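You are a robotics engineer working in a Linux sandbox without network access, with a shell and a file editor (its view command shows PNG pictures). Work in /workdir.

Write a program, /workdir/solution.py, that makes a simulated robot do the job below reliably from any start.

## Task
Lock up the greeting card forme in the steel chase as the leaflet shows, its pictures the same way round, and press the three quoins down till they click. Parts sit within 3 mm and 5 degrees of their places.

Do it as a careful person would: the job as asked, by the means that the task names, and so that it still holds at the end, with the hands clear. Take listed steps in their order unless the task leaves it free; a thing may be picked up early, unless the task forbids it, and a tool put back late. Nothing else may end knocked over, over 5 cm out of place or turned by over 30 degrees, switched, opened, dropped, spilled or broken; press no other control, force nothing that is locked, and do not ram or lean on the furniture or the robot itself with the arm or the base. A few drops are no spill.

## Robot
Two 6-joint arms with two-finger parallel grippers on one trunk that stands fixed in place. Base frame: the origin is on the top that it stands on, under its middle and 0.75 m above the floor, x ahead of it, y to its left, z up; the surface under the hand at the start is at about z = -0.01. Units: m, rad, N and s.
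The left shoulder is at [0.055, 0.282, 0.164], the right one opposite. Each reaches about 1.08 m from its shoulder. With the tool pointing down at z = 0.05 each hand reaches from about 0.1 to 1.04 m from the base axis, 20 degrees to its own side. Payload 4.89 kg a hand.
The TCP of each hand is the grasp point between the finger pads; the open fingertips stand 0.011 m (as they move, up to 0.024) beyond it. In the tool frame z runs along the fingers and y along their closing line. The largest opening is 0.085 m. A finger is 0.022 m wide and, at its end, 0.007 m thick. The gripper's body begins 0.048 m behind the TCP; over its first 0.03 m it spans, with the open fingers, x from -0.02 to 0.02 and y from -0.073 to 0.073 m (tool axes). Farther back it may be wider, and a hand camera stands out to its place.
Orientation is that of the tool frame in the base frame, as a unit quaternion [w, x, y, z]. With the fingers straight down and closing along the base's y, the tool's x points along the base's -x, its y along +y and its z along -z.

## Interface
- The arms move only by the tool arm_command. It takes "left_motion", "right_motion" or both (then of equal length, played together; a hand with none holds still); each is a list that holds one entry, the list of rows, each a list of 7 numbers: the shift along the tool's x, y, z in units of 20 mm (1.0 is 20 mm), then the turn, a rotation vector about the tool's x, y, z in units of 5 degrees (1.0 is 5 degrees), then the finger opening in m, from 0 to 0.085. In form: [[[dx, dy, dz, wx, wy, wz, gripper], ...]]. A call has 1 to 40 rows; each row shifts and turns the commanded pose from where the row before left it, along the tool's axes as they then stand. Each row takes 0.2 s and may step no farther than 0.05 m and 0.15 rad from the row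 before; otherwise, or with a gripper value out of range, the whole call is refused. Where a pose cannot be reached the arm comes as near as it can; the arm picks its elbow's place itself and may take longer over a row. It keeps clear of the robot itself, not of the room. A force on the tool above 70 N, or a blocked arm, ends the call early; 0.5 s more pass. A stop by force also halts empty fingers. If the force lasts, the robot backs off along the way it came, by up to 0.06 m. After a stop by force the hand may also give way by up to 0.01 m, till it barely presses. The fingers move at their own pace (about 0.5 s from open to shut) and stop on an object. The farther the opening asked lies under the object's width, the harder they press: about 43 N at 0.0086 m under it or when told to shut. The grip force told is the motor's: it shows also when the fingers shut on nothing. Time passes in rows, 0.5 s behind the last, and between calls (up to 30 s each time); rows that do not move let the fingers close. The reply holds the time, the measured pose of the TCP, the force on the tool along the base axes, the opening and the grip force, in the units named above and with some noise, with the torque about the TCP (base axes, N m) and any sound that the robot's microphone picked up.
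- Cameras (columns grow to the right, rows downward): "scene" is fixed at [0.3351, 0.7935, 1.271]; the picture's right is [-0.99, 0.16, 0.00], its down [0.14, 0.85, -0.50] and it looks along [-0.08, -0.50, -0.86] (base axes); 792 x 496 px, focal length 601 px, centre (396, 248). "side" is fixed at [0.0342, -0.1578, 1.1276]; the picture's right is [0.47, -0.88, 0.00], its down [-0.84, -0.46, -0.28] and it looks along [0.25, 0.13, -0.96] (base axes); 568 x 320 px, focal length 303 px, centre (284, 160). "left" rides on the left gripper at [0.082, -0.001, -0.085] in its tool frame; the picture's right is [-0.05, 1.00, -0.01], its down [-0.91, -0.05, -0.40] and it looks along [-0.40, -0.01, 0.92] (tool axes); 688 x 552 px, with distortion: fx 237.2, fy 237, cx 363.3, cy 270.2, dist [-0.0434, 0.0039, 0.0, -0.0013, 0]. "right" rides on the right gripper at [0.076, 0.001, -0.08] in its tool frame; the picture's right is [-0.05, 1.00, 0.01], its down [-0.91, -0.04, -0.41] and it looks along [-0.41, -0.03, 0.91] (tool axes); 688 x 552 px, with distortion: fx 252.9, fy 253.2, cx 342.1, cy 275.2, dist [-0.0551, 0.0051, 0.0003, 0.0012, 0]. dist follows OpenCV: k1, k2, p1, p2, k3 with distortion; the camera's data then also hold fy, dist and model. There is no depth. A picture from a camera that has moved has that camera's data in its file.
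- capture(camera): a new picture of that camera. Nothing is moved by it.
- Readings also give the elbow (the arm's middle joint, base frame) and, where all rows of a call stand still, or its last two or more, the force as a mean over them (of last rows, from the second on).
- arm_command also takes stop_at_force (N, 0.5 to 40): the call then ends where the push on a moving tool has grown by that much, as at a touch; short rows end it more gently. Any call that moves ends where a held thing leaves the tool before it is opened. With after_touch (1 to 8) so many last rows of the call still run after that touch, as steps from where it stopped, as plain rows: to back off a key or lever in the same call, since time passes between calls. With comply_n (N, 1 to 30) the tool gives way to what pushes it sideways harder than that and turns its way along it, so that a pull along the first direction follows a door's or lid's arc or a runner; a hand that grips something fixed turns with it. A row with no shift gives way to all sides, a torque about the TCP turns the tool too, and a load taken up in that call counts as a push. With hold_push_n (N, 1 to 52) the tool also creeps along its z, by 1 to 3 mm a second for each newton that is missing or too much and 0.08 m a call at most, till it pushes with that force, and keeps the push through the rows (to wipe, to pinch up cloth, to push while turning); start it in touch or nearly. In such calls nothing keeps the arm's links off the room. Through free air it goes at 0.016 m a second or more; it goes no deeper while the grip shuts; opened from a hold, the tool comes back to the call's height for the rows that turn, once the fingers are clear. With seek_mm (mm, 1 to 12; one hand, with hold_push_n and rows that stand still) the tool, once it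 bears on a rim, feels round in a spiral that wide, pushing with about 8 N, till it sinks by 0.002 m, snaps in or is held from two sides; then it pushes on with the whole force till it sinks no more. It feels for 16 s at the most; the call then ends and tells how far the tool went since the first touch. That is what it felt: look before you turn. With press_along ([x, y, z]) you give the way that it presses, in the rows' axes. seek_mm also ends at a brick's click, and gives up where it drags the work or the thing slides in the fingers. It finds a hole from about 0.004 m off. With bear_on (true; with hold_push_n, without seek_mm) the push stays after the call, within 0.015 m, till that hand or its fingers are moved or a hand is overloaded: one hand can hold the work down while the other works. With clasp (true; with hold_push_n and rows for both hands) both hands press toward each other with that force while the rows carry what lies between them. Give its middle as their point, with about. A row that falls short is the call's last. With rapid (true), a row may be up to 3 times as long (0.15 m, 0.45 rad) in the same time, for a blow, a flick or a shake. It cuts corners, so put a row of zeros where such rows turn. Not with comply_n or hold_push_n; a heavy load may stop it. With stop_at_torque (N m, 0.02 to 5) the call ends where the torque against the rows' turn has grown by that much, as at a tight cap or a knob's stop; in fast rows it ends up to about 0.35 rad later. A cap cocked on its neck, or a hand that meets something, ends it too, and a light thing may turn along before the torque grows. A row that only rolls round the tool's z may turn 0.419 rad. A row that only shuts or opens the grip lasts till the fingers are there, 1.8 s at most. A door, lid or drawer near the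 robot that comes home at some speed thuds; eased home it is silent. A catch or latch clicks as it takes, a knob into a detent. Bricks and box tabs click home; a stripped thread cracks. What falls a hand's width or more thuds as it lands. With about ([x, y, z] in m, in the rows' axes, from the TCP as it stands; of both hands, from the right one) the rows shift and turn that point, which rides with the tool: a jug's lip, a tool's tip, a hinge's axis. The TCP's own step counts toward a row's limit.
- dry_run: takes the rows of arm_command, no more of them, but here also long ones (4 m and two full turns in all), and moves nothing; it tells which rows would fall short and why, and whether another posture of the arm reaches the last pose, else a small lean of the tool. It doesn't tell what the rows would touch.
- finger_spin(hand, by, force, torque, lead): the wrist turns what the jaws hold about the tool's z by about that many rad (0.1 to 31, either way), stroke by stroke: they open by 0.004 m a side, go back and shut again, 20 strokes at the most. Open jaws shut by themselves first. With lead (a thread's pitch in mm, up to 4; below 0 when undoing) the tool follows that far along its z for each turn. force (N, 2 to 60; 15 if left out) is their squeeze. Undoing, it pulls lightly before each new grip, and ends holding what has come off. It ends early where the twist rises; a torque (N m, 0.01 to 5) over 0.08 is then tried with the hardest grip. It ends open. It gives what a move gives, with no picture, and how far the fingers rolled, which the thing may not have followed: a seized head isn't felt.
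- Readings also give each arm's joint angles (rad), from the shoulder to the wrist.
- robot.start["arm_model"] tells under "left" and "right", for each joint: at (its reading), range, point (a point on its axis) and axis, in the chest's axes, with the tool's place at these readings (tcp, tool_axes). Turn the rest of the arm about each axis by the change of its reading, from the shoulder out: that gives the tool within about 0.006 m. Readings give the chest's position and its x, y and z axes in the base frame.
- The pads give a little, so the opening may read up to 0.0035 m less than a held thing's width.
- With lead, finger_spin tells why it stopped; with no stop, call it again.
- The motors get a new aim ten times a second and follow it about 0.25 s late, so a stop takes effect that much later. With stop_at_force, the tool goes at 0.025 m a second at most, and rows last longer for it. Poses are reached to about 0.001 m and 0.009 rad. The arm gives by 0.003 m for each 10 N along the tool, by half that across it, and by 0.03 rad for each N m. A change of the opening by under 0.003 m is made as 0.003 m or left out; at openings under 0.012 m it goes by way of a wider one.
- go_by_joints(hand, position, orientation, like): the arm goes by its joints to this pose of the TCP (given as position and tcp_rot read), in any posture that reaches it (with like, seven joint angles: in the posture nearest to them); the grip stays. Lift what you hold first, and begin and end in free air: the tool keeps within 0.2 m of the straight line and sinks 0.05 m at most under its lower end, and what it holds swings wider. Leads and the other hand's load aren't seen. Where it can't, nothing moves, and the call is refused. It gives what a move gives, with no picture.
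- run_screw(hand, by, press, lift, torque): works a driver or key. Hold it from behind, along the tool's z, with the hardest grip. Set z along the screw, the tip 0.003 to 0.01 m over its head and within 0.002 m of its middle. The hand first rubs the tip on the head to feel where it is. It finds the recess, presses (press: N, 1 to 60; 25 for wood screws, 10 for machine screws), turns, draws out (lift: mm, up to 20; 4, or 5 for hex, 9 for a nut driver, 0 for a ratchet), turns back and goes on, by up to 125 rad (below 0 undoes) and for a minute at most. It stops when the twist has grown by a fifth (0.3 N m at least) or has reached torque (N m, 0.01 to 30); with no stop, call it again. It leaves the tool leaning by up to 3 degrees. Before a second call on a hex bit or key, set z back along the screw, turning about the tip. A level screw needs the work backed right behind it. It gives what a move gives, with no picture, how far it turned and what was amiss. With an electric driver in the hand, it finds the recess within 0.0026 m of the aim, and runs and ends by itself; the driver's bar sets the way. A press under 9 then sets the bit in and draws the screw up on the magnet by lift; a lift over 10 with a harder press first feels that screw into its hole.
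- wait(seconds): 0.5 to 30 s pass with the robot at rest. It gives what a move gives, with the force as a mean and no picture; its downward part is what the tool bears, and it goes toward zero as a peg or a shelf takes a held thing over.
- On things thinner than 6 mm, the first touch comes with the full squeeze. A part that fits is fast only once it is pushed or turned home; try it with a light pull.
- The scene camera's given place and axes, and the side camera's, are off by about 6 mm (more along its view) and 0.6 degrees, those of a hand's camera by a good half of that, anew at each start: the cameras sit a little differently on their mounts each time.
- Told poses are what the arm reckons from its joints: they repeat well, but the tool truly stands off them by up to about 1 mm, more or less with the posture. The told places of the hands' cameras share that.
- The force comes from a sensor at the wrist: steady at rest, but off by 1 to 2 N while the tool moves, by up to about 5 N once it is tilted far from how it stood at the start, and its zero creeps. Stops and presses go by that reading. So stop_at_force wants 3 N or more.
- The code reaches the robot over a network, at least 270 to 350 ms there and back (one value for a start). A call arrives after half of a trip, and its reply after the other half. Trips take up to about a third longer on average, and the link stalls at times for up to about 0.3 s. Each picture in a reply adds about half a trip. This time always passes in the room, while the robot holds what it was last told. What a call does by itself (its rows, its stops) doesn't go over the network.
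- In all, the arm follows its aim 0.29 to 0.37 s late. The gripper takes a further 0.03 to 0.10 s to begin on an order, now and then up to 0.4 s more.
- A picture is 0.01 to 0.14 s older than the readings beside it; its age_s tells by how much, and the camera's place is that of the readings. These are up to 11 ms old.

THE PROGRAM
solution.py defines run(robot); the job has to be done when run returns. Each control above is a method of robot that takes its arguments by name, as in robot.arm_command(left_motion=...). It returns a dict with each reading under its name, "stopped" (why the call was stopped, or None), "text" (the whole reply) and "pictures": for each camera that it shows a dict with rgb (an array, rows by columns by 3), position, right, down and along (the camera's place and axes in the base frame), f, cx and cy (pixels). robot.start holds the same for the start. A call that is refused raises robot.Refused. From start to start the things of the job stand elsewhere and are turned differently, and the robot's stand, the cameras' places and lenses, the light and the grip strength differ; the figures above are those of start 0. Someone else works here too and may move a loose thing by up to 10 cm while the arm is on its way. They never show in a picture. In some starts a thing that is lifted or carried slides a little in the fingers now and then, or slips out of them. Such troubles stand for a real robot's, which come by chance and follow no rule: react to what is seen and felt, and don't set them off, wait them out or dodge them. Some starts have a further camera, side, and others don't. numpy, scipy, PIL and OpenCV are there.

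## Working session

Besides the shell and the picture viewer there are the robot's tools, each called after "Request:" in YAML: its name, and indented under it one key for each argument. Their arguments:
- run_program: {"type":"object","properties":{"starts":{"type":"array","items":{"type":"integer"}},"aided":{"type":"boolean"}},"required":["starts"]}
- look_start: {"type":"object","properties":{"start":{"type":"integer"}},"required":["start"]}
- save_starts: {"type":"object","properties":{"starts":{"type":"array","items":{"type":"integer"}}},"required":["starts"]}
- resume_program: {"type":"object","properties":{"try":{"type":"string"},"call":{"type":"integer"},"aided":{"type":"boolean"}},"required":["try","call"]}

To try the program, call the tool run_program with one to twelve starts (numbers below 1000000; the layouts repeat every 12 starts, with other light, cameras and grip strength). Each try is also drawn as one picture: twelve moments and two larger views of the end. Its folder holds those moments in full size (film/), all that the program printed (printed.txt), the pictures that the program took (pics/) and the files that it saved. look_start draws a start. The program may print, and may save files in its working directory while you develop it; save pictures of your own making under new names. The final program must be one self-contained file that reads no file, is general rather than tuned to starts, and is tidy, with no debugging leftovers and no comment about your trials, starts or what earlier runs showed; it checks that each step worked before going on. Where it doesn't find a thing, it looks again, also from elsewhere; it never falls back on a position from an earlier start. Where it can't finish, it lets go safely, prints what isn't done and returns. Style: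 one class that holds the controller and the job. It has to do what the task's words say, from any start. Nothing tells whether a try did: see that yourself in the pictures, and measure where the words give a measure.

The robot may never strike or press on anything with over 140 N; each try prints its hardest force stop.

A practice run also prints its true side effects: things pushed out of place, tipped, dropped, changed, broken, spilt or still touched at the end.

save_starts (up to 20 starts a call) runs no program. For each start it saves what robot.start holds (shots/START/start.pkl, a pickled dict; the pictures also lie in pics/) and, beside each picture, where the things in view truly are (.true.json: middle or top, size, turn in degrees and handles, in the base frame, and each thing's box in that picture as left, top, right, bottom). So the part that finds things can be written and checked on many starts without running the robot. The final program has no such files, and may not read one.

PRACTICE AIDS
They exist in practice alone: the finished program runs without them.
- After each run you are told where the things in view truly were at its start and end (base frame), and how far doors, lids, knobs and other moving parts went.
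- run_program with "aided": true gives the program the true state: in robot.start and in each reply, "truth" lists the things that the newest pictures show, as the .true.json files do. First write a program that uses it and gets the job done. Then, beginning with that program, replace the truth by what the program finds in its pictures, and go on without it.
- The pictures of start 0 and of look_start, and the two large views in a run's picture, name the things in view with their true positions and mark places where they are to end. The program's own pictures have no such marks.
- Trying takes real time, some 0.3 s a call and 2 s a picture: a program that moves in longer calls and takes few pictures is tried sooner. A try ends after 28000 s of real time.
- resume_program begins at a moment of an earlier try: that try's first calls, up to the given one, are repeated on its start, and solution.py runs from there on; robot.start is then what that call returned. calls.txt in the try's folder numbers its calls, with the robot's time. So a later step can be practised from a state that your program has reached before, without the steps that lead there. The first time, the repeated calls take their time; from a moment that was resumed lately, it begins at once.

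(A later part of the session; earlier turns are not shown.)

```bash
cd /workdir && ls && wc -l dev/p*.py && cat build.py && cat dev/p7_job.py
```

```text
a1.py
an1.py
an2.py
avg.py
build.py
cartons.pkl
ch1.py
ch2.py
ch3.py
ch4.py
chases.pkl
col.py
det.pkl
dev
ds.py
ed.py
faces.pkl
geo.py
leaflets.pkl
lf.py
lg.sh
mkart.py
mkresume.py
mont.py
off.py
old
pics
runs
rv.py
shots
show.py
solution.py
st.py
start0
t1.py
t10.py
t11.py
t12.py
t13.py
t14.py
t15.py
t16.py
t17.py
t18.py
t19.py
t2.py
t20.py
t21.py
t22.py
t23.py
t24.py
t25.py
t3.py
t4.py
t5.py
t6.py
t7.py
t8.py
t9.py
tab.py
v1.py
v2.py
v3.py
wedged.pkl
    61 dev/p0_head.py
   178 dev/p1_kin.py
   113 dev/p2_view.py
    86 dev/p3_chase.py
    68 dev/p4_art.py
    42 dev/p4_kinds.py
   255 dev/p5_parts.py
   232 dev/p5_stray.py
   151 dev/p6_plan.py
   472 dev/p7_job.py
   339 dev/p8_work.py
     4 dev/peek.py
  2001 total
import glob,sys
s=''.join(open(f).read() for f in sorted(glob.glob('/workdir/dev/p[0-9]*.py')))
if len(sys.argv)>1:
    s=s[:s.index('def run(robot):')]+open('/workdir/dev/debug.py').read().replace('TRACES',''.join(open(f'/workdir/dev/{n}.py').read() for n in sys.argv[1:]))
compile(s,'solution.py','exec');open('/workdir/solution.py','w').write(s);print(len(s.split('\n')),'lines')
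# ---------------------------------------------------------------- the job

CAMERA = np.array([0.08, 0.0, -0.083])
TABLE_ROOM = (-0.16, -0.36, 0), (0.2, 0.36, 0)
HARDEST_PRESS = 55
PARKS = [np.array([swing, 0.5, 0.68, 0, 0, 0]) for swing in (2.0, 2.8, 1.2, 0.4)]


class Compositor:
    """Drives the robot and locks up the forme. One hand works while the other is parked."""

    def __init__(self, robot):
        self.robot = robot
        self.readings = dict(robot.start)
        self.aims = {hand: self.pose(hand) for hand in HANDS}
        self.openings = dict.fromkeys(HANDS, OPEN)
        self.hand = HANDS[0]
        self.rng = np.random.default_rng(0)
        self.chases = {}
        self.fixtures = [make_box([0.86, 0, 0], np.eye(3), [1.0, 0.9, 0.58])]
        self.loose, self.placed, self.phantoms = [], [], []
        self.barred = []
        self.held = None
        self.lost_at = np.array([0.3, 0.0, 0.0])
        self.jaw_errors = [0.0]
        self.clicks = 0
        self.searches_left = 3

    # ------------------------------------------------------------ what is known

    @property
    def chase(self):
        """The chase as the working hand measures it."""
        return self.chases[self.hand]

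    @property
    def level(self):
        """Height of the table."""
        return self.chase.centre[2] - BED_THICKNESS if self.hand in self.chases else 0.0

    def pose(self, hand=None):
        w, x, y, z = self.readings[(hand or self.hand) + "_tcp_rot"]
        return (np.array(self.readings[(hand or self.hand) + "_position"], float),
                Rotation.from_quat([x, y, z, w]).as_matrix())

    def stance(self, hand):
        return stance_of(hand, *self.pose(hand))

    def reading(self, name):
        return np.array(self.readings[f"{self.hand}_{name}"], float)

    def listen(self, reply):
        """Counts the quoins that are heard to click in, less those that pop out again; returns the reply."""
        heard = str(reply.get("heard"))
        self.clicks += heard.count("snap") + heard.count("click") - heard.count("pop")
        return reply

    def things(self, but=None):
        """All that is known to stand on the table."""
        frame = chase_boxes(self.chase) if self.hand in self.chases else []
        return [box for box in self.loose + self.placed + self.fixtures + frame if box is not but]

    def neighbours(self, part):
        return [box for box in self.things(part) if box_distance(box, part.centre) < 0.2]

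    def slack(self, hand, stances, opening=OPEN, park=None, among=None):
        """Room to spare in each stance.

        The arm keeps above all that lies on the table, unless it is to reach down among some boxes.
        """
        arm = arm_balls(hand, stances, opening)
        other = arm_balls(OTHER[hand], (self.stance(OTHER[hand]) if park is None else park)[None], OPEN)
        balls = all_balls(arm)
        robot = np.minimum(own_gap(arm), gap(balls, all_balls(other))) - 0.025
        if among is None:
            balls, floor = balls[:, 10:], self.level + 0.036
            among = self.fixtures + [part for part in self.loose if part.centre[2] > self.level + 0.016]
            if self.held:
                load = carried(self.held.balls, arm.position, arm.axes)
                robot = np.minimum.reduce([robot, gap(load, arm.root), gap(load, all_balls(other)), gap(load, MAST)])
                balls = np.concatenate([balls, load], 1)
        else:
            balls, floor = balls[:, 10:-4], self.level + 0.006
        height = np.minimum(lowest(balls) - floor, lowest(arm.wrist) - self.level - 0.055)
        room = np.where(arm.allowed, np.minimum(robot, height), -1)
        close = room > -0.03
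        room[close] = np.minimum(room[close], least_distance(among, balls[close]) - 0.007)
        return room

    # ------------------------------------------------------------ moving

    def follow(self, poses, rest=0, **options):
        """Moves the working hand through these poses; returns why it was stopped, or None."""
        position, axes = self.aims[self.hand]
        opening = float(self.openings[self.hand])
        rows = []
        for next_position, next_axes in poses:
            shift, spin = next_position - position, to_rotvec(axes.T @ next_axes)
            count = max(1, int(np.ceil(max(norm(shift) / 0.049, norm(spin) / 0.147))))
            for row in range(count):
                local = shift @ axes @ from_rotvec(spin * row / count)
                rows.append([*(local / count / 0.02).tolist(), *(np.degrees(spin) / count / 5).tolist(), opening])
            position, axes = next_position, next_axes
        rows += [[0.0] * 6 + [opening]] * rest
        self.aims[self.hand] = position, axes
        for first in range(0, len(rows), 40):
            reply = self.robot.arm_command(**{self.hand + "_motion": [rows[first:first + 40]]}, **options)
            self.readings = dict(self.listen(reply))
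            if reply["stopped"]:
                reached, turned = self.pose()
                self.aims[self.hand] = reached, axes if norm(to_rotvec(axes.T @ turned)) < 0.02 else turned
                return reply["stopped"]
        return None

    def settle(self, position, axes, tolerance=MM):
        """Takes out what is left between the measured pose and this one, in free air."""
        for _ in range(3):
            reached, turned = self.pose()
            if norm(reached - position) < tolerance and norm(to_rotvec(axes.T @ turned)) < 0.012:
                break
            self.aims[self.hand] = reached, turned
            if self.follow([(position, axes)], rest=1):
                return False
        return norm(self.pose()[0] - position) < max(0.004, tolerance)

    def travel(self, goal, tolerance=0.003):
        """Takes the working hand to a stance along a free route; tells whether it got there.

        A stance that proves out of reach is barred from the next plans.
        """
        hand = self.hand
        opening = self.held.grip.width if self.held else max(self.openings[hand], self.reading("opening"))
        for _ in range(3):
            start = self.stance(hand)
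            margin = min(0.0, self.slack(hand, np.array([start, goal]), opening).min() - 0.002)
            route = find_route(start, goal, lambda stances: self.slack(hand, stances, opening) > margin, self.rng)
            if route is None:
                continue
            poses = []
            for a, b in zip(route, route[1:]):
                positions, axes = pose_of(hand, np.linspace(a, b, 21))
                rows = max(norm(np.diff(positions, axis=0)).max() / (0.03 if self.held else 0.047),
                           norm(to_rotvec(np.swapaxes(axes[1:], 1, 2) @ axes[:-1])).max() / 0.14)
                poses += zip(*pose_of(hand, np.linspace(a, b, int(20 * rows) + 2)[1:]))
                poses.append(poses[-1])
            self.aims[hand] = self.pose()
            stopped = self.follow(poses[:-1])
            if stopped and "blocked" not in stopped:
                return False
            if norm(self.pose()[0] - poses[-1][0]) < 0.02 and self.settle(*poses[-1], tolerance):
                return True
        self.barred.append((hand, goal))
        return False

    def shift(self, vector):
        position, axes = self.aims[self.hand]
        return self.follow([(position + vector, axes)])

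    def feel(self, direction, free, farthest, force=5):
        """Goes along a direction till the hand touches, slowly once the free way is behind it."""
        position, axes = self.aims[self.hand]
        free = max(0.0, free)
        ways = np.r_[np.linspace(0, free, int(free / 0.004) + 2)[1:],
                     np.linspace(free, farthest, int(np.ceil((farthest - free) / MM)) + 1)[1:]]
        return self.follow([(position + way * direction, axes) for way in ways], stop_at_force=force)

    def set_fingers(self, opening):
        self.openings[self.hand] = min(OPEN, opening)
        self.follow([], rest=2)

    def take_over(self, hand, park=PARKS[0]):
        """Parks the other hand and makes this one the working hand."""
        before = self.chases.get(self.hand)
        self.hand = OTHER[hand]
        if norm(self.stance(self.hand) - park) > 0.05:
            self.travel(park, 0.02)
        self.hand = hand
        for part in self.placed:
            between_hands = turn(2, self.chase.yaw - before.yaw)
            part.centre = self.chase.centre + between_hands @ (part.centre - before.centre)
            part.axes = between_hands @ part.axes

    # ------------------------------------------------------------ looking

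    def snap(self):
        """A view from the working hand's camera."""
        hand = self.hand
        view = make_view(self.listen(self.robot.capture(camera=hand))["pictures"][hand])
        own, other = (arm_balls(side, self.stance(side)[None], OPEN) for side in (hand, OTHER[hand]))
        mask_robot(view, *self.pose(), self.reading("opening"),
                   np.vstack([MAST, FLANGES, own.root[0], all_balls(other)[0]]))
        if hand in self.chases:
            mount_camera(view, self.chase.mount)
        image, seen = plan_picture(view, plan_grid(np.array([0.25, 0, self.level]), (0.24, 0.56), 0.008))
        view.white = np.median(image[seen] if seen.sum() > 100 else view.image[view.clear > 0], 0) + np.float32(0.002)
        return view

    def look_at(self, point, distance, heading=None, lean=0.0):
        """A view of a point from about this distance, heading and lean, or None if there is no way."""
        options = np.array(list(itertools.product(np.radians(np.arange(-180, 180, 15)),
                                                  (0, -0.25, 0.25, -0.5, 0.5, -0.7, 0.7), (0, 0.04, 0.09))))
        axes = tool_axes((heading or 0.0) + options[:, 0], lean + options[:, 1])
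        stances = stance_of(self.hand, point - axes[..., 2] * (distance + options[:, 2:]) - axes @ CAMERA, axes)
        cost = abs(options) @ [0 if heading is None else 1, 2, 6]
        cost += 0.3 * norm((stances - self.stance(self.hand)) * STANCE_WEIGHT)
        free = np.flatnonzero(self.slack(self.hand, stances) > 0.004)
        self.openings[self.hand] = OPEN
        for index in free[np.argsort(cost[free])][:3]:
            if self.travel(stances[index], 0.02):
                return self.snap()
        return None

    def note(self, view):
        """Brings the list of loose parts up to date with a view."""
        fixed = self.fixtures + self.placed + self.phantoms + chase_boxes(self.chase)
        confirmed = []
        for part in self.loose:
            sight = view.position - part.centre
            if part.fallen or norm(sight[:2]) > 1.4 * sight[2]:
                continue
            seen = fit_near(view, part, fixed + [other for other in self.loose if other is not part])
            if seen.sight > 0.6 and seen.score > 0.6:
                confirmed.append(seen)
                if norm(sight) / seen.sight ** 2 < max(0.3, part.range):
                    vars(part).update(vars(seen), range=norm(sight), view=view)
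            if seen.sight > 0.8:
                part.trust = min(max(0.6, part.trust), part.trust + seen.score - 0.6)
        sure = [part for part in confirmed if part.score > 0.8]
        for part in spot_parts(view, KINDS, self.chase.scale, self.level, fixed, sure):
            rivals = [other for other in self.loose
                      if min(box_distance(other, part.centre), box_distance(part, other.centre)) < 0.003]
            if part.score > 0.7 and part.sight > 0.75 and all(
                    part.score > other.score + 0.03 and not other.fallen for other in rivals):
                self.forget(*rivals)
                self.loose.append(loose_part(part, part.score - 0.6, view))
        self.forget(*[part for part in self.loose if part.trust < 0])

    def is_loose(self, part):
        return any(part is other for other in self.loose)

    def forget(self, *parts):
        self.loose = [part for part in self.loose if not any(part is other for other in parts)]

    def calibrate(self):
        """Measures the chase and the working hand's camera against each other; returns the views."""
        side = SIDE[self.hand]
        for x, y in ((0.28, 0.12), (0.28, -0.1), (0.4, 0.2), (0.2, 0.25)):
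            overview = self.look_at(np.array([x, y * side, 0]), 0.42, 0.0)
            rough = overview and spot_chase([overview])
            if not rough or rough.score < 0.12:
                continue
            views = [self.look_at(rough.centre + turn(2, rough.yaw) @ [x, y * side, 0], distance,
                                  rough.yaw + heading * side, lean)
                     for x, y, distance, heading, lean in (
                         (0.0, -0.04, 0.22, 1.2, 0), (-0.04, 0.08, 0.19, 0, 0), (-0.04, -0.08, 0.19, 0, 0),
                         (0.0, 0.08, 0.2, -1.57, 0.35), (0.06, 0.06, 0.2, -1.57, -0.2), (0.04, 0.0, 0.19, -3.0, 0))]
            views = [overview] + [view for view in views if view]
            chase = fit_chase(views, rough, 0.02)
            self.openings[self.hand] = 0.016
            above = stance_of(self.hand, chase.centre + 0.065 * UP, tool_axes(chase.yaw - 1.57 * side))
            if len(views) < 4 or chase.score < 0.8 or not self.travel(above):
                continue
            drop = self.pose()[0][2] - tip_length(0.016) - chase.centre[2]
            touched = self.feel(-UP, drop - 0.004, drop + 0.004, 4)
            chase.centre[2] = self.pose()[0][2] - tip_length(0.016)
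            self.shift(LIFT)
            if touched:
                self.chases[self.hand] = fit_chase(views, chase, 1e-6)
                return views
        raise RuntimeError("the chase was not found")

    def survey(self):
        """Finds the chase, the leaflet and the loose parts with both hands' cameras."""
        for self.hand in HANDS:
            self.shift(UP * max(0.0, 0.36 - self.pose()[0][2]))
        views, room = [], []
        for hand in HANDS:
            side = SIDE[hand]
            self.take_over(hand)
            fresh = self.calibrate()
            leaflet = find_leaflet(fresh[:1], self.chase)
            if leaflet and not room:
                axes = turn(2, self.chase.yaw)
                self.fixtures = room = [leaflet, make_box(self.chase.centre + 0.98 * axes[:, 0], axes, [1, 4, 4])]
            fresh += [self.look_at(np.array([x, y * side, 0]), distance, heading * side) for x, y, distance, heading in
                      ((0.16, -0.18, 0.33, -2.5), (0.52, 0.38, 0.4, 0.4), (0.28, 0.42, 0.36, 1.3))]
            for view in filter(None, fresh):
                self.note(view)
                views.append(view)
        if not room:
            raise RuntimeError("the leaflet was not found")
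        self.fixtures = room + find_cartons(views, self.level, room[:1] + self.loose)

    def is_missing(self, kind):
        return sum(part.kind is kind for part in self.loose + self.placed) < sum(row[0] is kind for row in FORME)

    def locate(self, views, kind, point, half, guess=None, decoys=()):
        """The likeliest pose of a part round a point, in whatever way it lies."""
        known = [box for box in [*self.things(guess), *decoys] if box_distance(box, point) < 0.3 and box.size.max() < 0.3]
        grid = plan_grid(np.r_[point[:2], self.level], (half, half), MM)
        return recognise(views, kind, kind.size * self.chase.scale, grid, known + ground_boxes(self.chase)[1:],
                         guess, self.rng)

    def examine(self, part):
        """Looks at a loose part from all sides to see how it lies; tells whether it is there."""
        box, kind = standing(part), part.kind
        views = [self.look_at(part.centre, 0.15 + box.size[2], yaw_of(box) + quarter * np.pi / 2, lean)
                 for quarter, lean in enumerate((0, -0.55, -0.55, -0.55, -0.55))]
        views = [view for view in views if view]
        seen = len(views) > 1 and self.locate(views, kind, part.centre, 0.05 + part.size.max(), part)
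        if not seen or seen.evidence < 0.27 or seen.colour < 0.4 or seen.face < (0.42 if kind.ways == 1 else 0.2):
            self.forget(part)
            return False
        if kind.face is None:
            same = min(seen.axes @ like_turns(part.size), key=lambda axes: abs(axes - part.axes).sum())
            part.gauged &= abs(same - part.axes).max() < 0.4
            seen.axes = same if part.gauged else rolled_away(seen, self.lost_at)
        vars(part).update(vars(seen), fallen=True, examined=True)
        return True

    def search(self, kind):
        """Looks round where a part was lost, and then all over the table, till none of its kind is missing."""
        spots = sorted(itertools.product((0.08, 0.28, 0.48), (-0.55, -0.33, -0.11, 0.11, 0.33, 0.55)),
                       key=lambda spot: norm(spot - self.lost_at[:2]))
        for number, spot in enumerate([self.lost_at[:2]] * 2 + spots):
            if not self.is_missing(kind):
                return
            if number:
                self.take_over(HANDS[int(spot[1] < 0)])
            point, heading = np.r_[spot, self.level], self.rng.uniform(-np.pi, np.pi)
            views = [self.look_at(point, 0.25, heading + 2.1 * third, lean) for third, lean in enumerate((0, -0.35, -0.35))]
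            views = [view for view in views if view]
            before, decoys = list(self.loose), []
            for view in views:
                self.note(view)
            for part in [part for part in self.loose if not any(part is other for other in before)]:
                part.trust = 1.0
                self.examine(part)
            while len(views) > 1 and self.is_missing(kind) and len(decoys) < 3:
                part = self.locate(views, kind, point, 0.16, decoys=decoys + self.phantoms)
                if part.evidence < 0.24 or part.colour < 0.35:
                    break
                self.loose.append(loose_part(part, trust=1.0))
                self.examine(self.loose[-1])
                decoys.append(part)

    # ------------------------------------------------------------ planning

    def place_of(self, index):
        """The box where a part of the forme belongs."""
        kind, from_left, from_top = FORME[index]
        axes = turn(2, self.chase.yaw)
        local = np.r_[BED / 2 - np.array([from_top, from_left]) * MM, kind.size[2] / 2]
        return make_box(self.chase.centre + axes @ local * self.chase.scale, axes,
                        kind.size * self.chase.scale, kind=kind)

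    def reachable(self, hand, positions, axes, opening, park, boxes, asides=0.0):
        """Which tool poses the hand can sink into from above."""
        below, above = stance_of(hand, positions, axes), stance_of(hand, positions + LIFT + asides, axes)
        free = self.slack(hand, below, opening, park, boxes) > 0
        free[free] = self.slack(hand, above[free], opening, park, boxes) > 0
        for side, stance in self.barred:
            free &= (side != hand) | (norm((above - stance) * STANCE_WEIGHT) > 0.04)
        return free

    def picks(self, part, grips, boxes):
        """Plans to take a part by one of these grips, the surest first."""
        if not grips:
            return
        positions, axes, asides = map(np.array, zip(*((*tool_at(part, grip), grip.aside) for grip in grips)))
        spans = np.round([abs(grip.axes[:, 1]) @ np.minimum(part.size, max(0.04, grip.width)) for grip in grips], 4)
        near = [box for box in boxes if box_distance(box, part.centre) < 0.15] + ground_boxes(self.chase)
        cost, openings = np.full(len(grips), np.inf), spans.copy()
        for span, spare in itertools.product(set(spans), (0.007, 0.012, 0.02)):
            index = np.flatnonzero(spans == span)
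            fingers = carried(finger_points(min(OPEN, span + spare)), positions[index], axes[index])
            index = index[least_distance(near, fingers) > 1.5 * MM]
            cost[index] = [grips[i].cost + 0.01 / spare for i in index]
            openings[index] = min(OPEN, span + spare)
        for park in PARKS:
            plans = []
            for hand, opening in itertools.product(HANDS, set(openings[cost < np.inf])):
                index = np.flatnonzero((openings == opening) & (cost < np.inf))
                free = self.reachable(hand, positions[index], axes[index], opening, park, boxes, asides[index])
                plans += [Record(cost=cost[i] + 0.5 * (hand != self.hand), hand=hand, park=park, grip=grips[i],
                                 opening=opening, position=positions[i], axes=axes[i]) for i in index[free]]
            yield from sorted(plans, key=lambda plan: plan.cost)

    def plan_landing(self, plan, place, boxes):
        """Where to set a part down in the chase so that the fingers have room and it can be pushed home."""
        steps = [0.0] if place.kind.name in QUOINS else np.arange(5, 40, 2) * MM
        backs = np.array([(x, y, 0) for x in steps for y in steps])
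        near = [box for box in boxes if box_distance(box, place.centre) < 0.15]
        rim = on_box(place, waist_shares(place.size) - 0.4 * UP)
        if len(backs) > 1:
            rim = np.vstack([rim, place.centre + 2 * MM * UP - (place.axes * (place.size / 2 + 0.012)).T[:2]])
            backs = backs[least_distance(near, rim - (backs @ place.axes.T)[:, None]) > 1.5 * MM]
        for way in range(place.kind.ways * (len(backs) > 0)):
            landing = make_box(place.centre, turn(2, 2 * np.pi * way / place.kind.ways) @ place.axes, place.size,
                               kind=place.kind)
            position, axes = tool_at(landing, plan.grip)
            if not self.reachable(plan.hand, position[None], axes[None], plan.grip.width + 0.005, plan.park, boxes)[0]:
                continue
            fingers = carried(finger_points(plan.grip.width + 0.004), position - backs @ place.axes.T, axes)
            room = least_distance(near, fingers[:, :len(fingers[0]) * 7 // 9])
            best = np.argmin(backs.sum(1) + 12 * np.maximum(0, 3 * MM - room))
            if room[best] > MM:
                landing.centre = place.centre - place.axes @ backs[best]
                return landing
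        return None

    def plan_rest(self, plan, part, place, boxes):
        """A roomy spot on the table to set a part down on, from where it can be taken further."""
        flat, count = swung(part, plan.grip), 1500
        box = standing(flat)
        spots = self.chase.centre + self.rng.uniform(*TABLE_ROOM, (count, 3)) @ turn(2, self.chase.yaw).T
        spots[:, 2] = self.level + box.size[2] / 2
        yaws = self.rng.uniform(-np.pi, np.pi, count)
        rim = carried(on_box(box, waist_shares(box.size)) - box.centre, spots, turn(2, yaws))
        room = least_distance(boxes + ground_boxes(self.chase)[1:], rim - UP * box.size[2] / 2)
        cost = (0.5 * norm(spots - part.centre) + abs(spots[:, 0] - 0.33) + 0.02 * abs(yaws)
                - 8 * np.minimum(room, 0.05))
        order = np.array([i for i in np.argsort(cost) if room[i] > 0.028], int)
        axes = turn(2, yaws[order]) @ flat.axes
        free = self.reachable(plan.hand, spots[order] + axes @ plan.grip.position, axes @ plan.grip.axes,
                              plan.opening, plan.park, boxes)
        for spot, turned in zip(spots[order][free][:8], axes[free]):
            landing = make_box(spot, turned, part.size, kind=part.kind)
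            if self.plan_step(landing, place, boxes):
                return landing
        return None

    def plan_step(self, part, place, boxes):
        """A move that takes an upright part into the chase, or turns a fallen one; or None."""
        upright = not turns_left(part)
        grips = carrying_grips(part) if upright else turning_grips(part)
        if upright and part.kind.name in QUOINS:
            grips = [grip for grip in grips if grip.width == part.size.max()]
        for plan in self.picks(part, grips, boxes):
            plan.into_chase = upright
            plan.landing = self.plan_landing(plan, place, boxes) if upright else self.plan_rest(plan, part, place, boxes)
            if plan.landing:
                return plan
        return None

    def plan_move(self, part, place):
        """The next step for a loose part or, where there is none, a move to a better spot; or None."""
        boxes = self.things(part)
        plan = standing(part).axes[2, 2] > 0.997 and self.plan_step(part, place, boxes)
        if plan:
            return plan
        for grips in fallback_grips(part, self.neighbours(part)):
            for plan in itertools.islice(self.picks(part, grips, boxes), 6):
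                plan.into_chase, plan.landing = False, self.plan_rest(plan, part, place, boxes)
                if plan.landing:
                    return plan
        return None

    def plan_drag(self, part):
        """A short free way along which a part comes to lie where it can be gripped; or else any way."""
        box = standing(part)
        rim = on_box(box, waist_shares(box.size) - 0.3 * UP)
        room = min(0.0, least_distance(self.neighbours(part), rim)) - 0.5 * MM
        ways = turn(2, yaw_of(box) + self.rng.permutation(8) * np.pi / 4)[..., 0]
        for length, way in itertools.product((0.005, 0.009, 0.013, 0.02, 0.035, 0.06), ways):
            moved = make_box(part.centre + length * way, part.axes, part.size, kind=part.kind)
            swept = rim + np.linspace(0, length, 8)[:, None, None] * way
            if least_distance(self.neighbours(part), swept).min() > room and next(
                    self.picks(moved, carrying_grips(moved), self.things(part)), None):
                return (length + MM) * way
        return 0.015 * ways[0]
```

```bash
cd /workdir && cat dev/p8_work.py
```

```text
    # ------------------------------------------------------------ handling

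    def hold(self, part, grip):
        """Notes that the working hand holds a part by this grip."""
        radius = part.size.min() / 2
        spans = [np.linspace(radius - half, half - radius, int(half / radius + 0.9)) for half in part.size / 2]
        centres = (np.array(list(itertools.product(*spans))) - grip.position) @ grip.axes
        self.held = Record(part=part, grip=grip, balls=np.c_[centres, np.full(len(centres), radius)])

    def holding(self):
        if self.held and self.reading("opening") < self.held.grip.width - 6 * MM:
            self.held, self.lost_at = None, self.pose()[0]
        return self.held is not None

    def let_go(self, spare, rise):
        """Opens the fingers a little and draws them up."""
        self.set_fingers(self.reading("opening") + spare)
        self.held = None
        self.shift(rise)

    def look_closely(self, part, plan):
        """Measures a loose part from nearby; tells whether it is still there."""
        if part.fallen:
            return part.examined or self.examine(part)
        above = stance_of(self.hand, plan.position + 0.065 * UP, plan.axes)
        self.openings[self.hand] = OPEN
        for attempt in range(3):
            if attempt == 0 and self.slack(self.hand, above[None])[0] > 0 and self.travel(above):
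                view = self.snap()
            else:
                view = self.look_at(part.centre, 0.17, self.rng.uniform(-np.pi, np.pi) if attempt else None)
            if view:
                self.note(view)
                if not self.is_loose(part):
                    return False
                if part.view is view:
                    return part.score > 0.86 or self.examine(part)
        return self.examine(part)

    def pick(self, part, plan):
        """Grips a loose part and lifts it; tells whether it is held."""
        rise = rise_over(part) + plan.grip.aside
        self.openings[self.hand] = plan.opening
        for other in self.loose:
            other.examined = False
        above = stance_of(self.hand, plan.position + rise, plan.axes)
        if not self.travel(above, MM):
            return False
        touched = self.feel(-rise / norm(rise), norm(rise) - MM, norm(rise), 7)
        if touched or norm(self.pose()[0] - plan.position) > 4 * MM:
            if part.fallen:
                self.barred.append((self.hand, above))
            part.fallen = True
            self.shift(rise)
            return False
        self.set_fingers(plan.grip.width - 0.009)
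        excess = self.reading("opening") - plan.grip.width - np.median(self.jaw_errors)
        if_rolled = standing(part).size[2] - plan.grip.width
        rolled = abs(if_rolled) > MM and abs(excess - if_rolled) < min(abs(excess), MM)
        if rolled or not -4.5 * MM < excess < 1.5 * MM:
            if rolled:
                part.axes = part.axes @ from_rotvec(np.pi / 2 * np.round(np.cross(plan.grip.axes[:, 1], part.axes[2])))
                part.axes = rolled_away(part, self.lost_at)
            part.fallen |= bool(excess > -6 * MM)
            part.misses += excess <= -6 * MM
            part.gauged = rolled
            self.let_go(max(4 * MM, plan.opening - self.reading("opening")), rise)
            return False
        self.jaw_errors.append(self.reading("opening") - plan.grip.width)
        self.forget(part)
        self.hold(part, plan.grip)
        shares = np.linspace(0, 1, 8)[1:] ** 1.5
        self.follow([(plan.position + (LIFT + plan.grip.aside) * share, plan.axes) for share in shares])
        return self.holding()

    def lower(self, landing):
        """Brings the held part down on a landing; returns by how much it stays above, or None."""
        position, axes = tool_at(landing, self.held.grip)
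        arrived = self.travel(stance_of(self.hand, position + LIFT, axes), MM)
        if not self.holding() or not arrived:
            return None
        self.feel(-UP, LIFT[2] - (0.022 if landing.kind.name in QUOINS else 0.004), LIFT[2] + 0.006, 6)
        return self.pose()[0][2] - position[2] if self.holding() else None

    def find_slot(self, landing):
        """Tries the held quoin a little to either side till it sinks into its slot; tells whether it did."""
        position, axes = tool_at(landing, self.held.grip)
        across = landing.axes[:, np.argmin(landing.size[:2])]
        for step in (0, 1, -1, 2, -2, 3, -3, 4, -4, 5, -5):
            if step:
                reached = self.pose()[0] + 0.004 * UP
                aside = position + 0.7 * MM * step * across + UP * (reached - position)
                self.follow([(reached, axes), (reached, axes), (aside, axes)], rest=1)
                self.feel(-UP, 0, aside[2] - position[2] + 0.002, 6)
            if 4 * MM < self.pose()[0][2] - position[2] < 13 * MM:
                self.feel(-UP, 0, self.pose()[0][2] - position[2] + 0.004, 12)
            if not self.holding() or self.pose()[0][2] - position[2] < 10 * MM:
                return self.holding()
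        return False

    def set_down(self, part, plan):
        """Sets the held part down as planned, or else back; returns it as it then lies, or None if it fell."""
        short = self.lower(plan.landing)
        if short is not None and plan.into_chase and part.kind.name in QUOINS:
            down = self.find_slot(plan.landing)
        else:
            down = short is not None and short < 8 * MM
        if self.held and not down:
            self.shift(LIFT)
            plan.into_chase, plan.landing = False, part
            if self.lower(part) is None and self.held:
                raise RuntimeError(f"there is no way to set the {part.kind.name} down")
        if not self.held:
            return None
        self.let_go(4 * MM if plan.into_chase else plan.opening - plan.grip.width, rise_over(plan.landing))
        vars(part).update(centre=plan.landing.centre, axes=plan.landing.axes, range=np.inf)
        part.fallen = part.gauged = turns_left(part) > 0
        return part

    def push(self, part, place, axis):
        """Pushes a part toward the top (axis 0) or left wall (axis 1) with one fingertip till it bears."""
        ahead, across = place.axes[:, axis], place.axes[:, 1 - axis]
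        skew = abs(wrap(yaw_of(part) - yaw_of(place), np.pi / 2))
        way = max(0.0, (place.centre - part.centre) @ ahead)
        lead = 2.5 * MM + 0.012 * skew
        boxes = self.neighbours(part)
        options = []
        for side, aside, height in itertools.product((-1, 1), np.arange(-8, 9, 2) * MM, np.array([7, 10, 12, 14]) * MM):
            axes = from_rotvec(0.28 * np.cross(ahead, UP)) @ tool_axes(np.arctan2(ahead[1], ahead[0]) + side * np.pi / 2)
            tip = part.centre - ahead * (place.size[axis] / 2 + lead) + across * aside + UP * (height - part.size[2] / 2)
            position = tip - axes @ [0, -np.sign(axes[:, 1] @ ahead) * OPEN / 2, tip_length(OPEN)]
            room = least_distance(boxes, carried(finger_points(OPEN), np.linspace(position, position + way * ahead, 4), axes))
            options.append((abs(aside) + height + 10 * max(0, 2 * MM - room.min()), position, axes))
        for hand in (self.hand, OTHER[self.hand]):
            last = self.stance(hand)[5]
            park = None if hand == self.hand else PARKS[0]
            for _, position, axes in sorted(options, key=lambda o: o[0] + 0.3 * MM * abs(stance_of(hand, *o[1:])[5] - last))[:6]:
                if not self.reachable(hand, position[None], axes[None], OPEN, park, self.things(part))[0]:
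                    continue
                if hand != self.hand:
                    self.take_over(hand)
                self.openings[hand] = OPEN
                if not self.travel(stance_of(hand, position + 0.03 * UP, axes), MM):
                    return False
                bears = not self.feel(-UP, 0.029, 0.03, 4) and self.feel(ahead, lead + way - 0.002, lead + way + 0.007, 8)
                moved = (self.pose()[0] - position) @ ahead - lead
                part.centre = part.centre + ahead * max(0.0, moved)
                back = self.aims[hand][0] - 2.5 * MM * ahead * (moved > -MM)
                self.follow([(back, axes), (back, axes), (back + LIFT, axes)])
                return bool(bears)
        return False

    def touch_top(self, part):
        """Sets the shut fingertips on the middle of a part; returns by how much it stands higher than thought.

        Where no hand can reach it, the answer is minus infinity.
        """
        box = standing(part)
        top = on_box(box, UP / 2)
        options = np.array(list(itertools.product((0, -0.3, 0.3, -0.6), np.array([0, 4, 2, 6, 1, 3, 5, 7]) * np.pi / 4)))
        axes = tool_axes(yaw_of(box) + np.pi / 2 * np.argmax(box.size[:2]) + options[:, 1], options[:, 0])
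        positions = top + UP * 0.011 * abs(np.sin(options[:, :1])) - axes[..., 2] * tip_length(0)
        for hand in (self.hand, OTHER[self.hand]):
            for index in np.flatnonzero(self.reachable(hand, positions, axes, 0.0, PARKS[0], self.things(part)))[:2]:
                self.take_over(hand)
                self.openings[hand] = 0.0
                if self.travel(stance_of(hand, positions[index] + 0.03 * UP, axes[index]), MM):
                    self.feel(-UP, 0.02, 0.036, 4)
                    return self.pose()[0][2] - positions[index, 2]
        return -np.inf

    def drag(self, part):
        """Slides a part that cannot be gripped into the open, with the fingertips on its top."""
        way = self.plan_drag(part)
        if self.touch_top(part) > -4 * MM:
            self.shift(-2.5 * MM * UP)
            self.feel(way / norm(way), 0, norm(way) + MM, 20)
            part.centre = part.centre + way
        else:
            part.misses += 1
        self.shift(LIFT)
        part.fallen, part.examined = True, False

    def measure(self, part):
        """Looks down on a part in the chase and fits it anew; tells whether it stands there.

        An unmarked part that shows only faintly is felt for as well.
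        """
        best = Record(score=0.0)
        for attempt in range(3):
            view = self.look_at(part.centre, 0.16, self.rng.uniform(-np.pi, np.pi) if attempt else None)
            if view:
                best = max(best, fit_near(view, part, self.neighbours(part)), key=lambda fit: fit.score)
            if best.score > 0.5:
                break
        found = best.score > 0.5
        if not found and best.score > 0.3 and part.kind.face is None:
            found = abs(self.touch_top(best)) < 1.5 * MM
            self.shift(LIFT)
        if found:
            vars(part).update(vars(best))
        return found

    def seat(self, part, index):
        """Pushes a part that lies in the chase home; tells whether it is then seen at its place."""
        for attempt in range(5):
            if not self.measure(part):
                return False
            short, skew = self.misplacement(part, index)
            if part.kind.name in QUOINS or attempt == 4 or skew > 0.4:
                break
            if attempt and short.max() < 1.2 * MM and skew < 0.04:
                break
            for axis in np.argsort(-short):
                self.push(part, self.place_of(index), axis)
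        return self.sits(part, index)

    def misplacement(self, part, index):
        """How far a part stays from its place toward the top and the left, and how far it is turned."""
        place = self.place_of(index)
        return ((place.centre - part.centre) @ place.axes[:, :2],
                abs(wrap(yaw_of(part) - yaw_of(place), 2 * np.pi / part.kind.ways)))

    def sits(self, part, index, tolerance=2.8 * MM):
        short, skew = self.misplacement(part, index)
        return abs(short).max() < tolerance and skew < 0.08

    def press(self, quoin):
        """Presses a quoin with the shut fingers, slowly and ever harder, till it clicks; then eases off."""
        if abs(self.touch_top(quoin)) < 0.012:
            (top, axes), clicks = self.aims[self.hand], self.clicks
            for depths in np.arange(1, 61).reshape(-1, 4) * MM / 2:
                stopped = self.follow([(top - depth * UP, axes) for depth in depths])
                if stopped or self.clicks > clicks or self.reading("contact_force")[2] > HARDEST_PRESS:
                    break
            self.follow([(position, axes) for position in np.linspace(self.aims[self.hand][0], top + 3 * MM * UP, 12)])
            quoin.clicked |= self.clicks > clicks
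        self.shift(LIFT)

    # ------------------------------------------------------------ the whole job

    def choose(self, kind):
        """The surest loose part of a kind. What the fingers have missed twice counts only as a last resort."""
        self.phantoms += [part for part in self.loose if part.misses > 1]
        self.forget(*self.phantoms)
        while self.searches_left:
            self.search(kind)
            parts = [part for part in self.loose if part.kind is kind]
            if parts:
                return max(parts, key=lambda part: part.trust)
            self.phantoms = []
            self.searches_left -= 1
        raise RuntimeError(f"no {kind.name} was found within reach")

    def advance(self):
        """Brings the next part of the forme one move nearer to its place."""
        index = len(self.placed)
        part = self.choose(FORME[index][0])
        plan = self.plan_move(part, self.place_of(index))
        if plan:
            self.take_over(plan.hand, plan.park)
        if not (self.look_closely(part, plan) if plan else part.examined or self.examine(part)):
            self.lost_at = part.centre
            return
        plan = self.plan_move(part, self.place_of(index))
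        if not plan:
            self.drag(part)
            return
        self.take_over(plan.hand, plan.park)
        clicks, into_chase = self.clicks, plan.into_chase
        if not self.pick(part, plan) or not self.set_down(part, plan):
            return
        part.clicked = self.clicks > clicks
        if plan.into_chase and (self.seat(part, index) or part.clicked):
            self.placed.append(part)
            self.barred = []
            return
        part.fallen |= plan.into_chase
        part.trust = 1.0
        self.loose.append(part)
        if into_chase:
            self.tidy()

    def shifted(self, tolerance):
        """Looks over the forme; returns the numbers of the parts that are not seen at their places."""
        across = turn(2, self.chase.yaw)[:, 1]
        views = [self.look_at(self.chase.centre + aside * across, 0.19) for aside in (-0.06, 0.0, 0.06)]
        numbers = []
        for index, part in enumerate(self.placed):
            fits = [fit_near(view, part, self.neighbours(part)) for view in views if view]
            if not any(fit.score > 0.5 and self.sits(fit, index, tolerance) for fit in fits):
                numbers += [] if self.measure(part) and self.sits(part, index, tolerance) else [index]
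        return numbers

    def tidy(self):
        """Pushes home again what has shifted in the forme; a last part that stays amiss is taken anew."""
        amiss = [index for index in self.shifted(2.2 * MM) if not self.seat(self.placed[index], index)]
        while len(self.placed) - 1 in amiss and not self.placed[-1].clicked:
            self.loose.append(self.placed.pop())
            vars(self.loose[-1]).update(fallen=True, trust=2.0)

    def withdraw(self):
        """Sets down whatever is still held and parks both hands."""
        if self.held:
            self.feel(-UP, self.pose()[0][2] - self.level - 0.05, self.pose()[0][2] - self.level, 6)
            self.let_go(8 * MM, rise_over(self.held.part))
        self.openings = dict.fromkeys(HANDS, OPEN)
        for self.hand in (self.hand, OTHER[self.hand]):
            self.travel(PARKS[0], 0.02)

    def lock_up(self):
        """Does the job; returns what is left undone."""
        self.survey()
        for count in (len(FORME) - 3, len(FORME)):
            for _ in range(8 * (count - len(self.placed))):
                if len(self.placed) < count:
                    self.advance()
            if len(self.placed) < count:
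                raise RuntimeError(f"the {FORME[len(self.placed)][0].name} could not be placed")
            if count < len(FORME):
                self.tidy()
        for _ in range(3):
            for quoin in sorted(self.placed[-3:], key=lambda quoin: quoin.clicked):
                if self.clicks < 3:
                    self.press(quoin)
        return (["a quoin has not clicked"] * (3 - self.clicks)
                + [f"a {FORME[index][0].name} is not seen at its place" for index in self.shifted(3 * MM)])

    def work(self):
        try:
            faults = self.lock_up()
        except (RuntimeError, self.robot.Refused) as error:
            faults = [str(error), f"{len(FORME) - len(self.placed)} parts are not placed and the forme is not locked"]
        self.withdraw()
        print("Not done: " + "; ".join(faults) if faults else "The forme is locked up and all three quoins have clicked.")


def run(robot):
    Compositor(robot).work()
```

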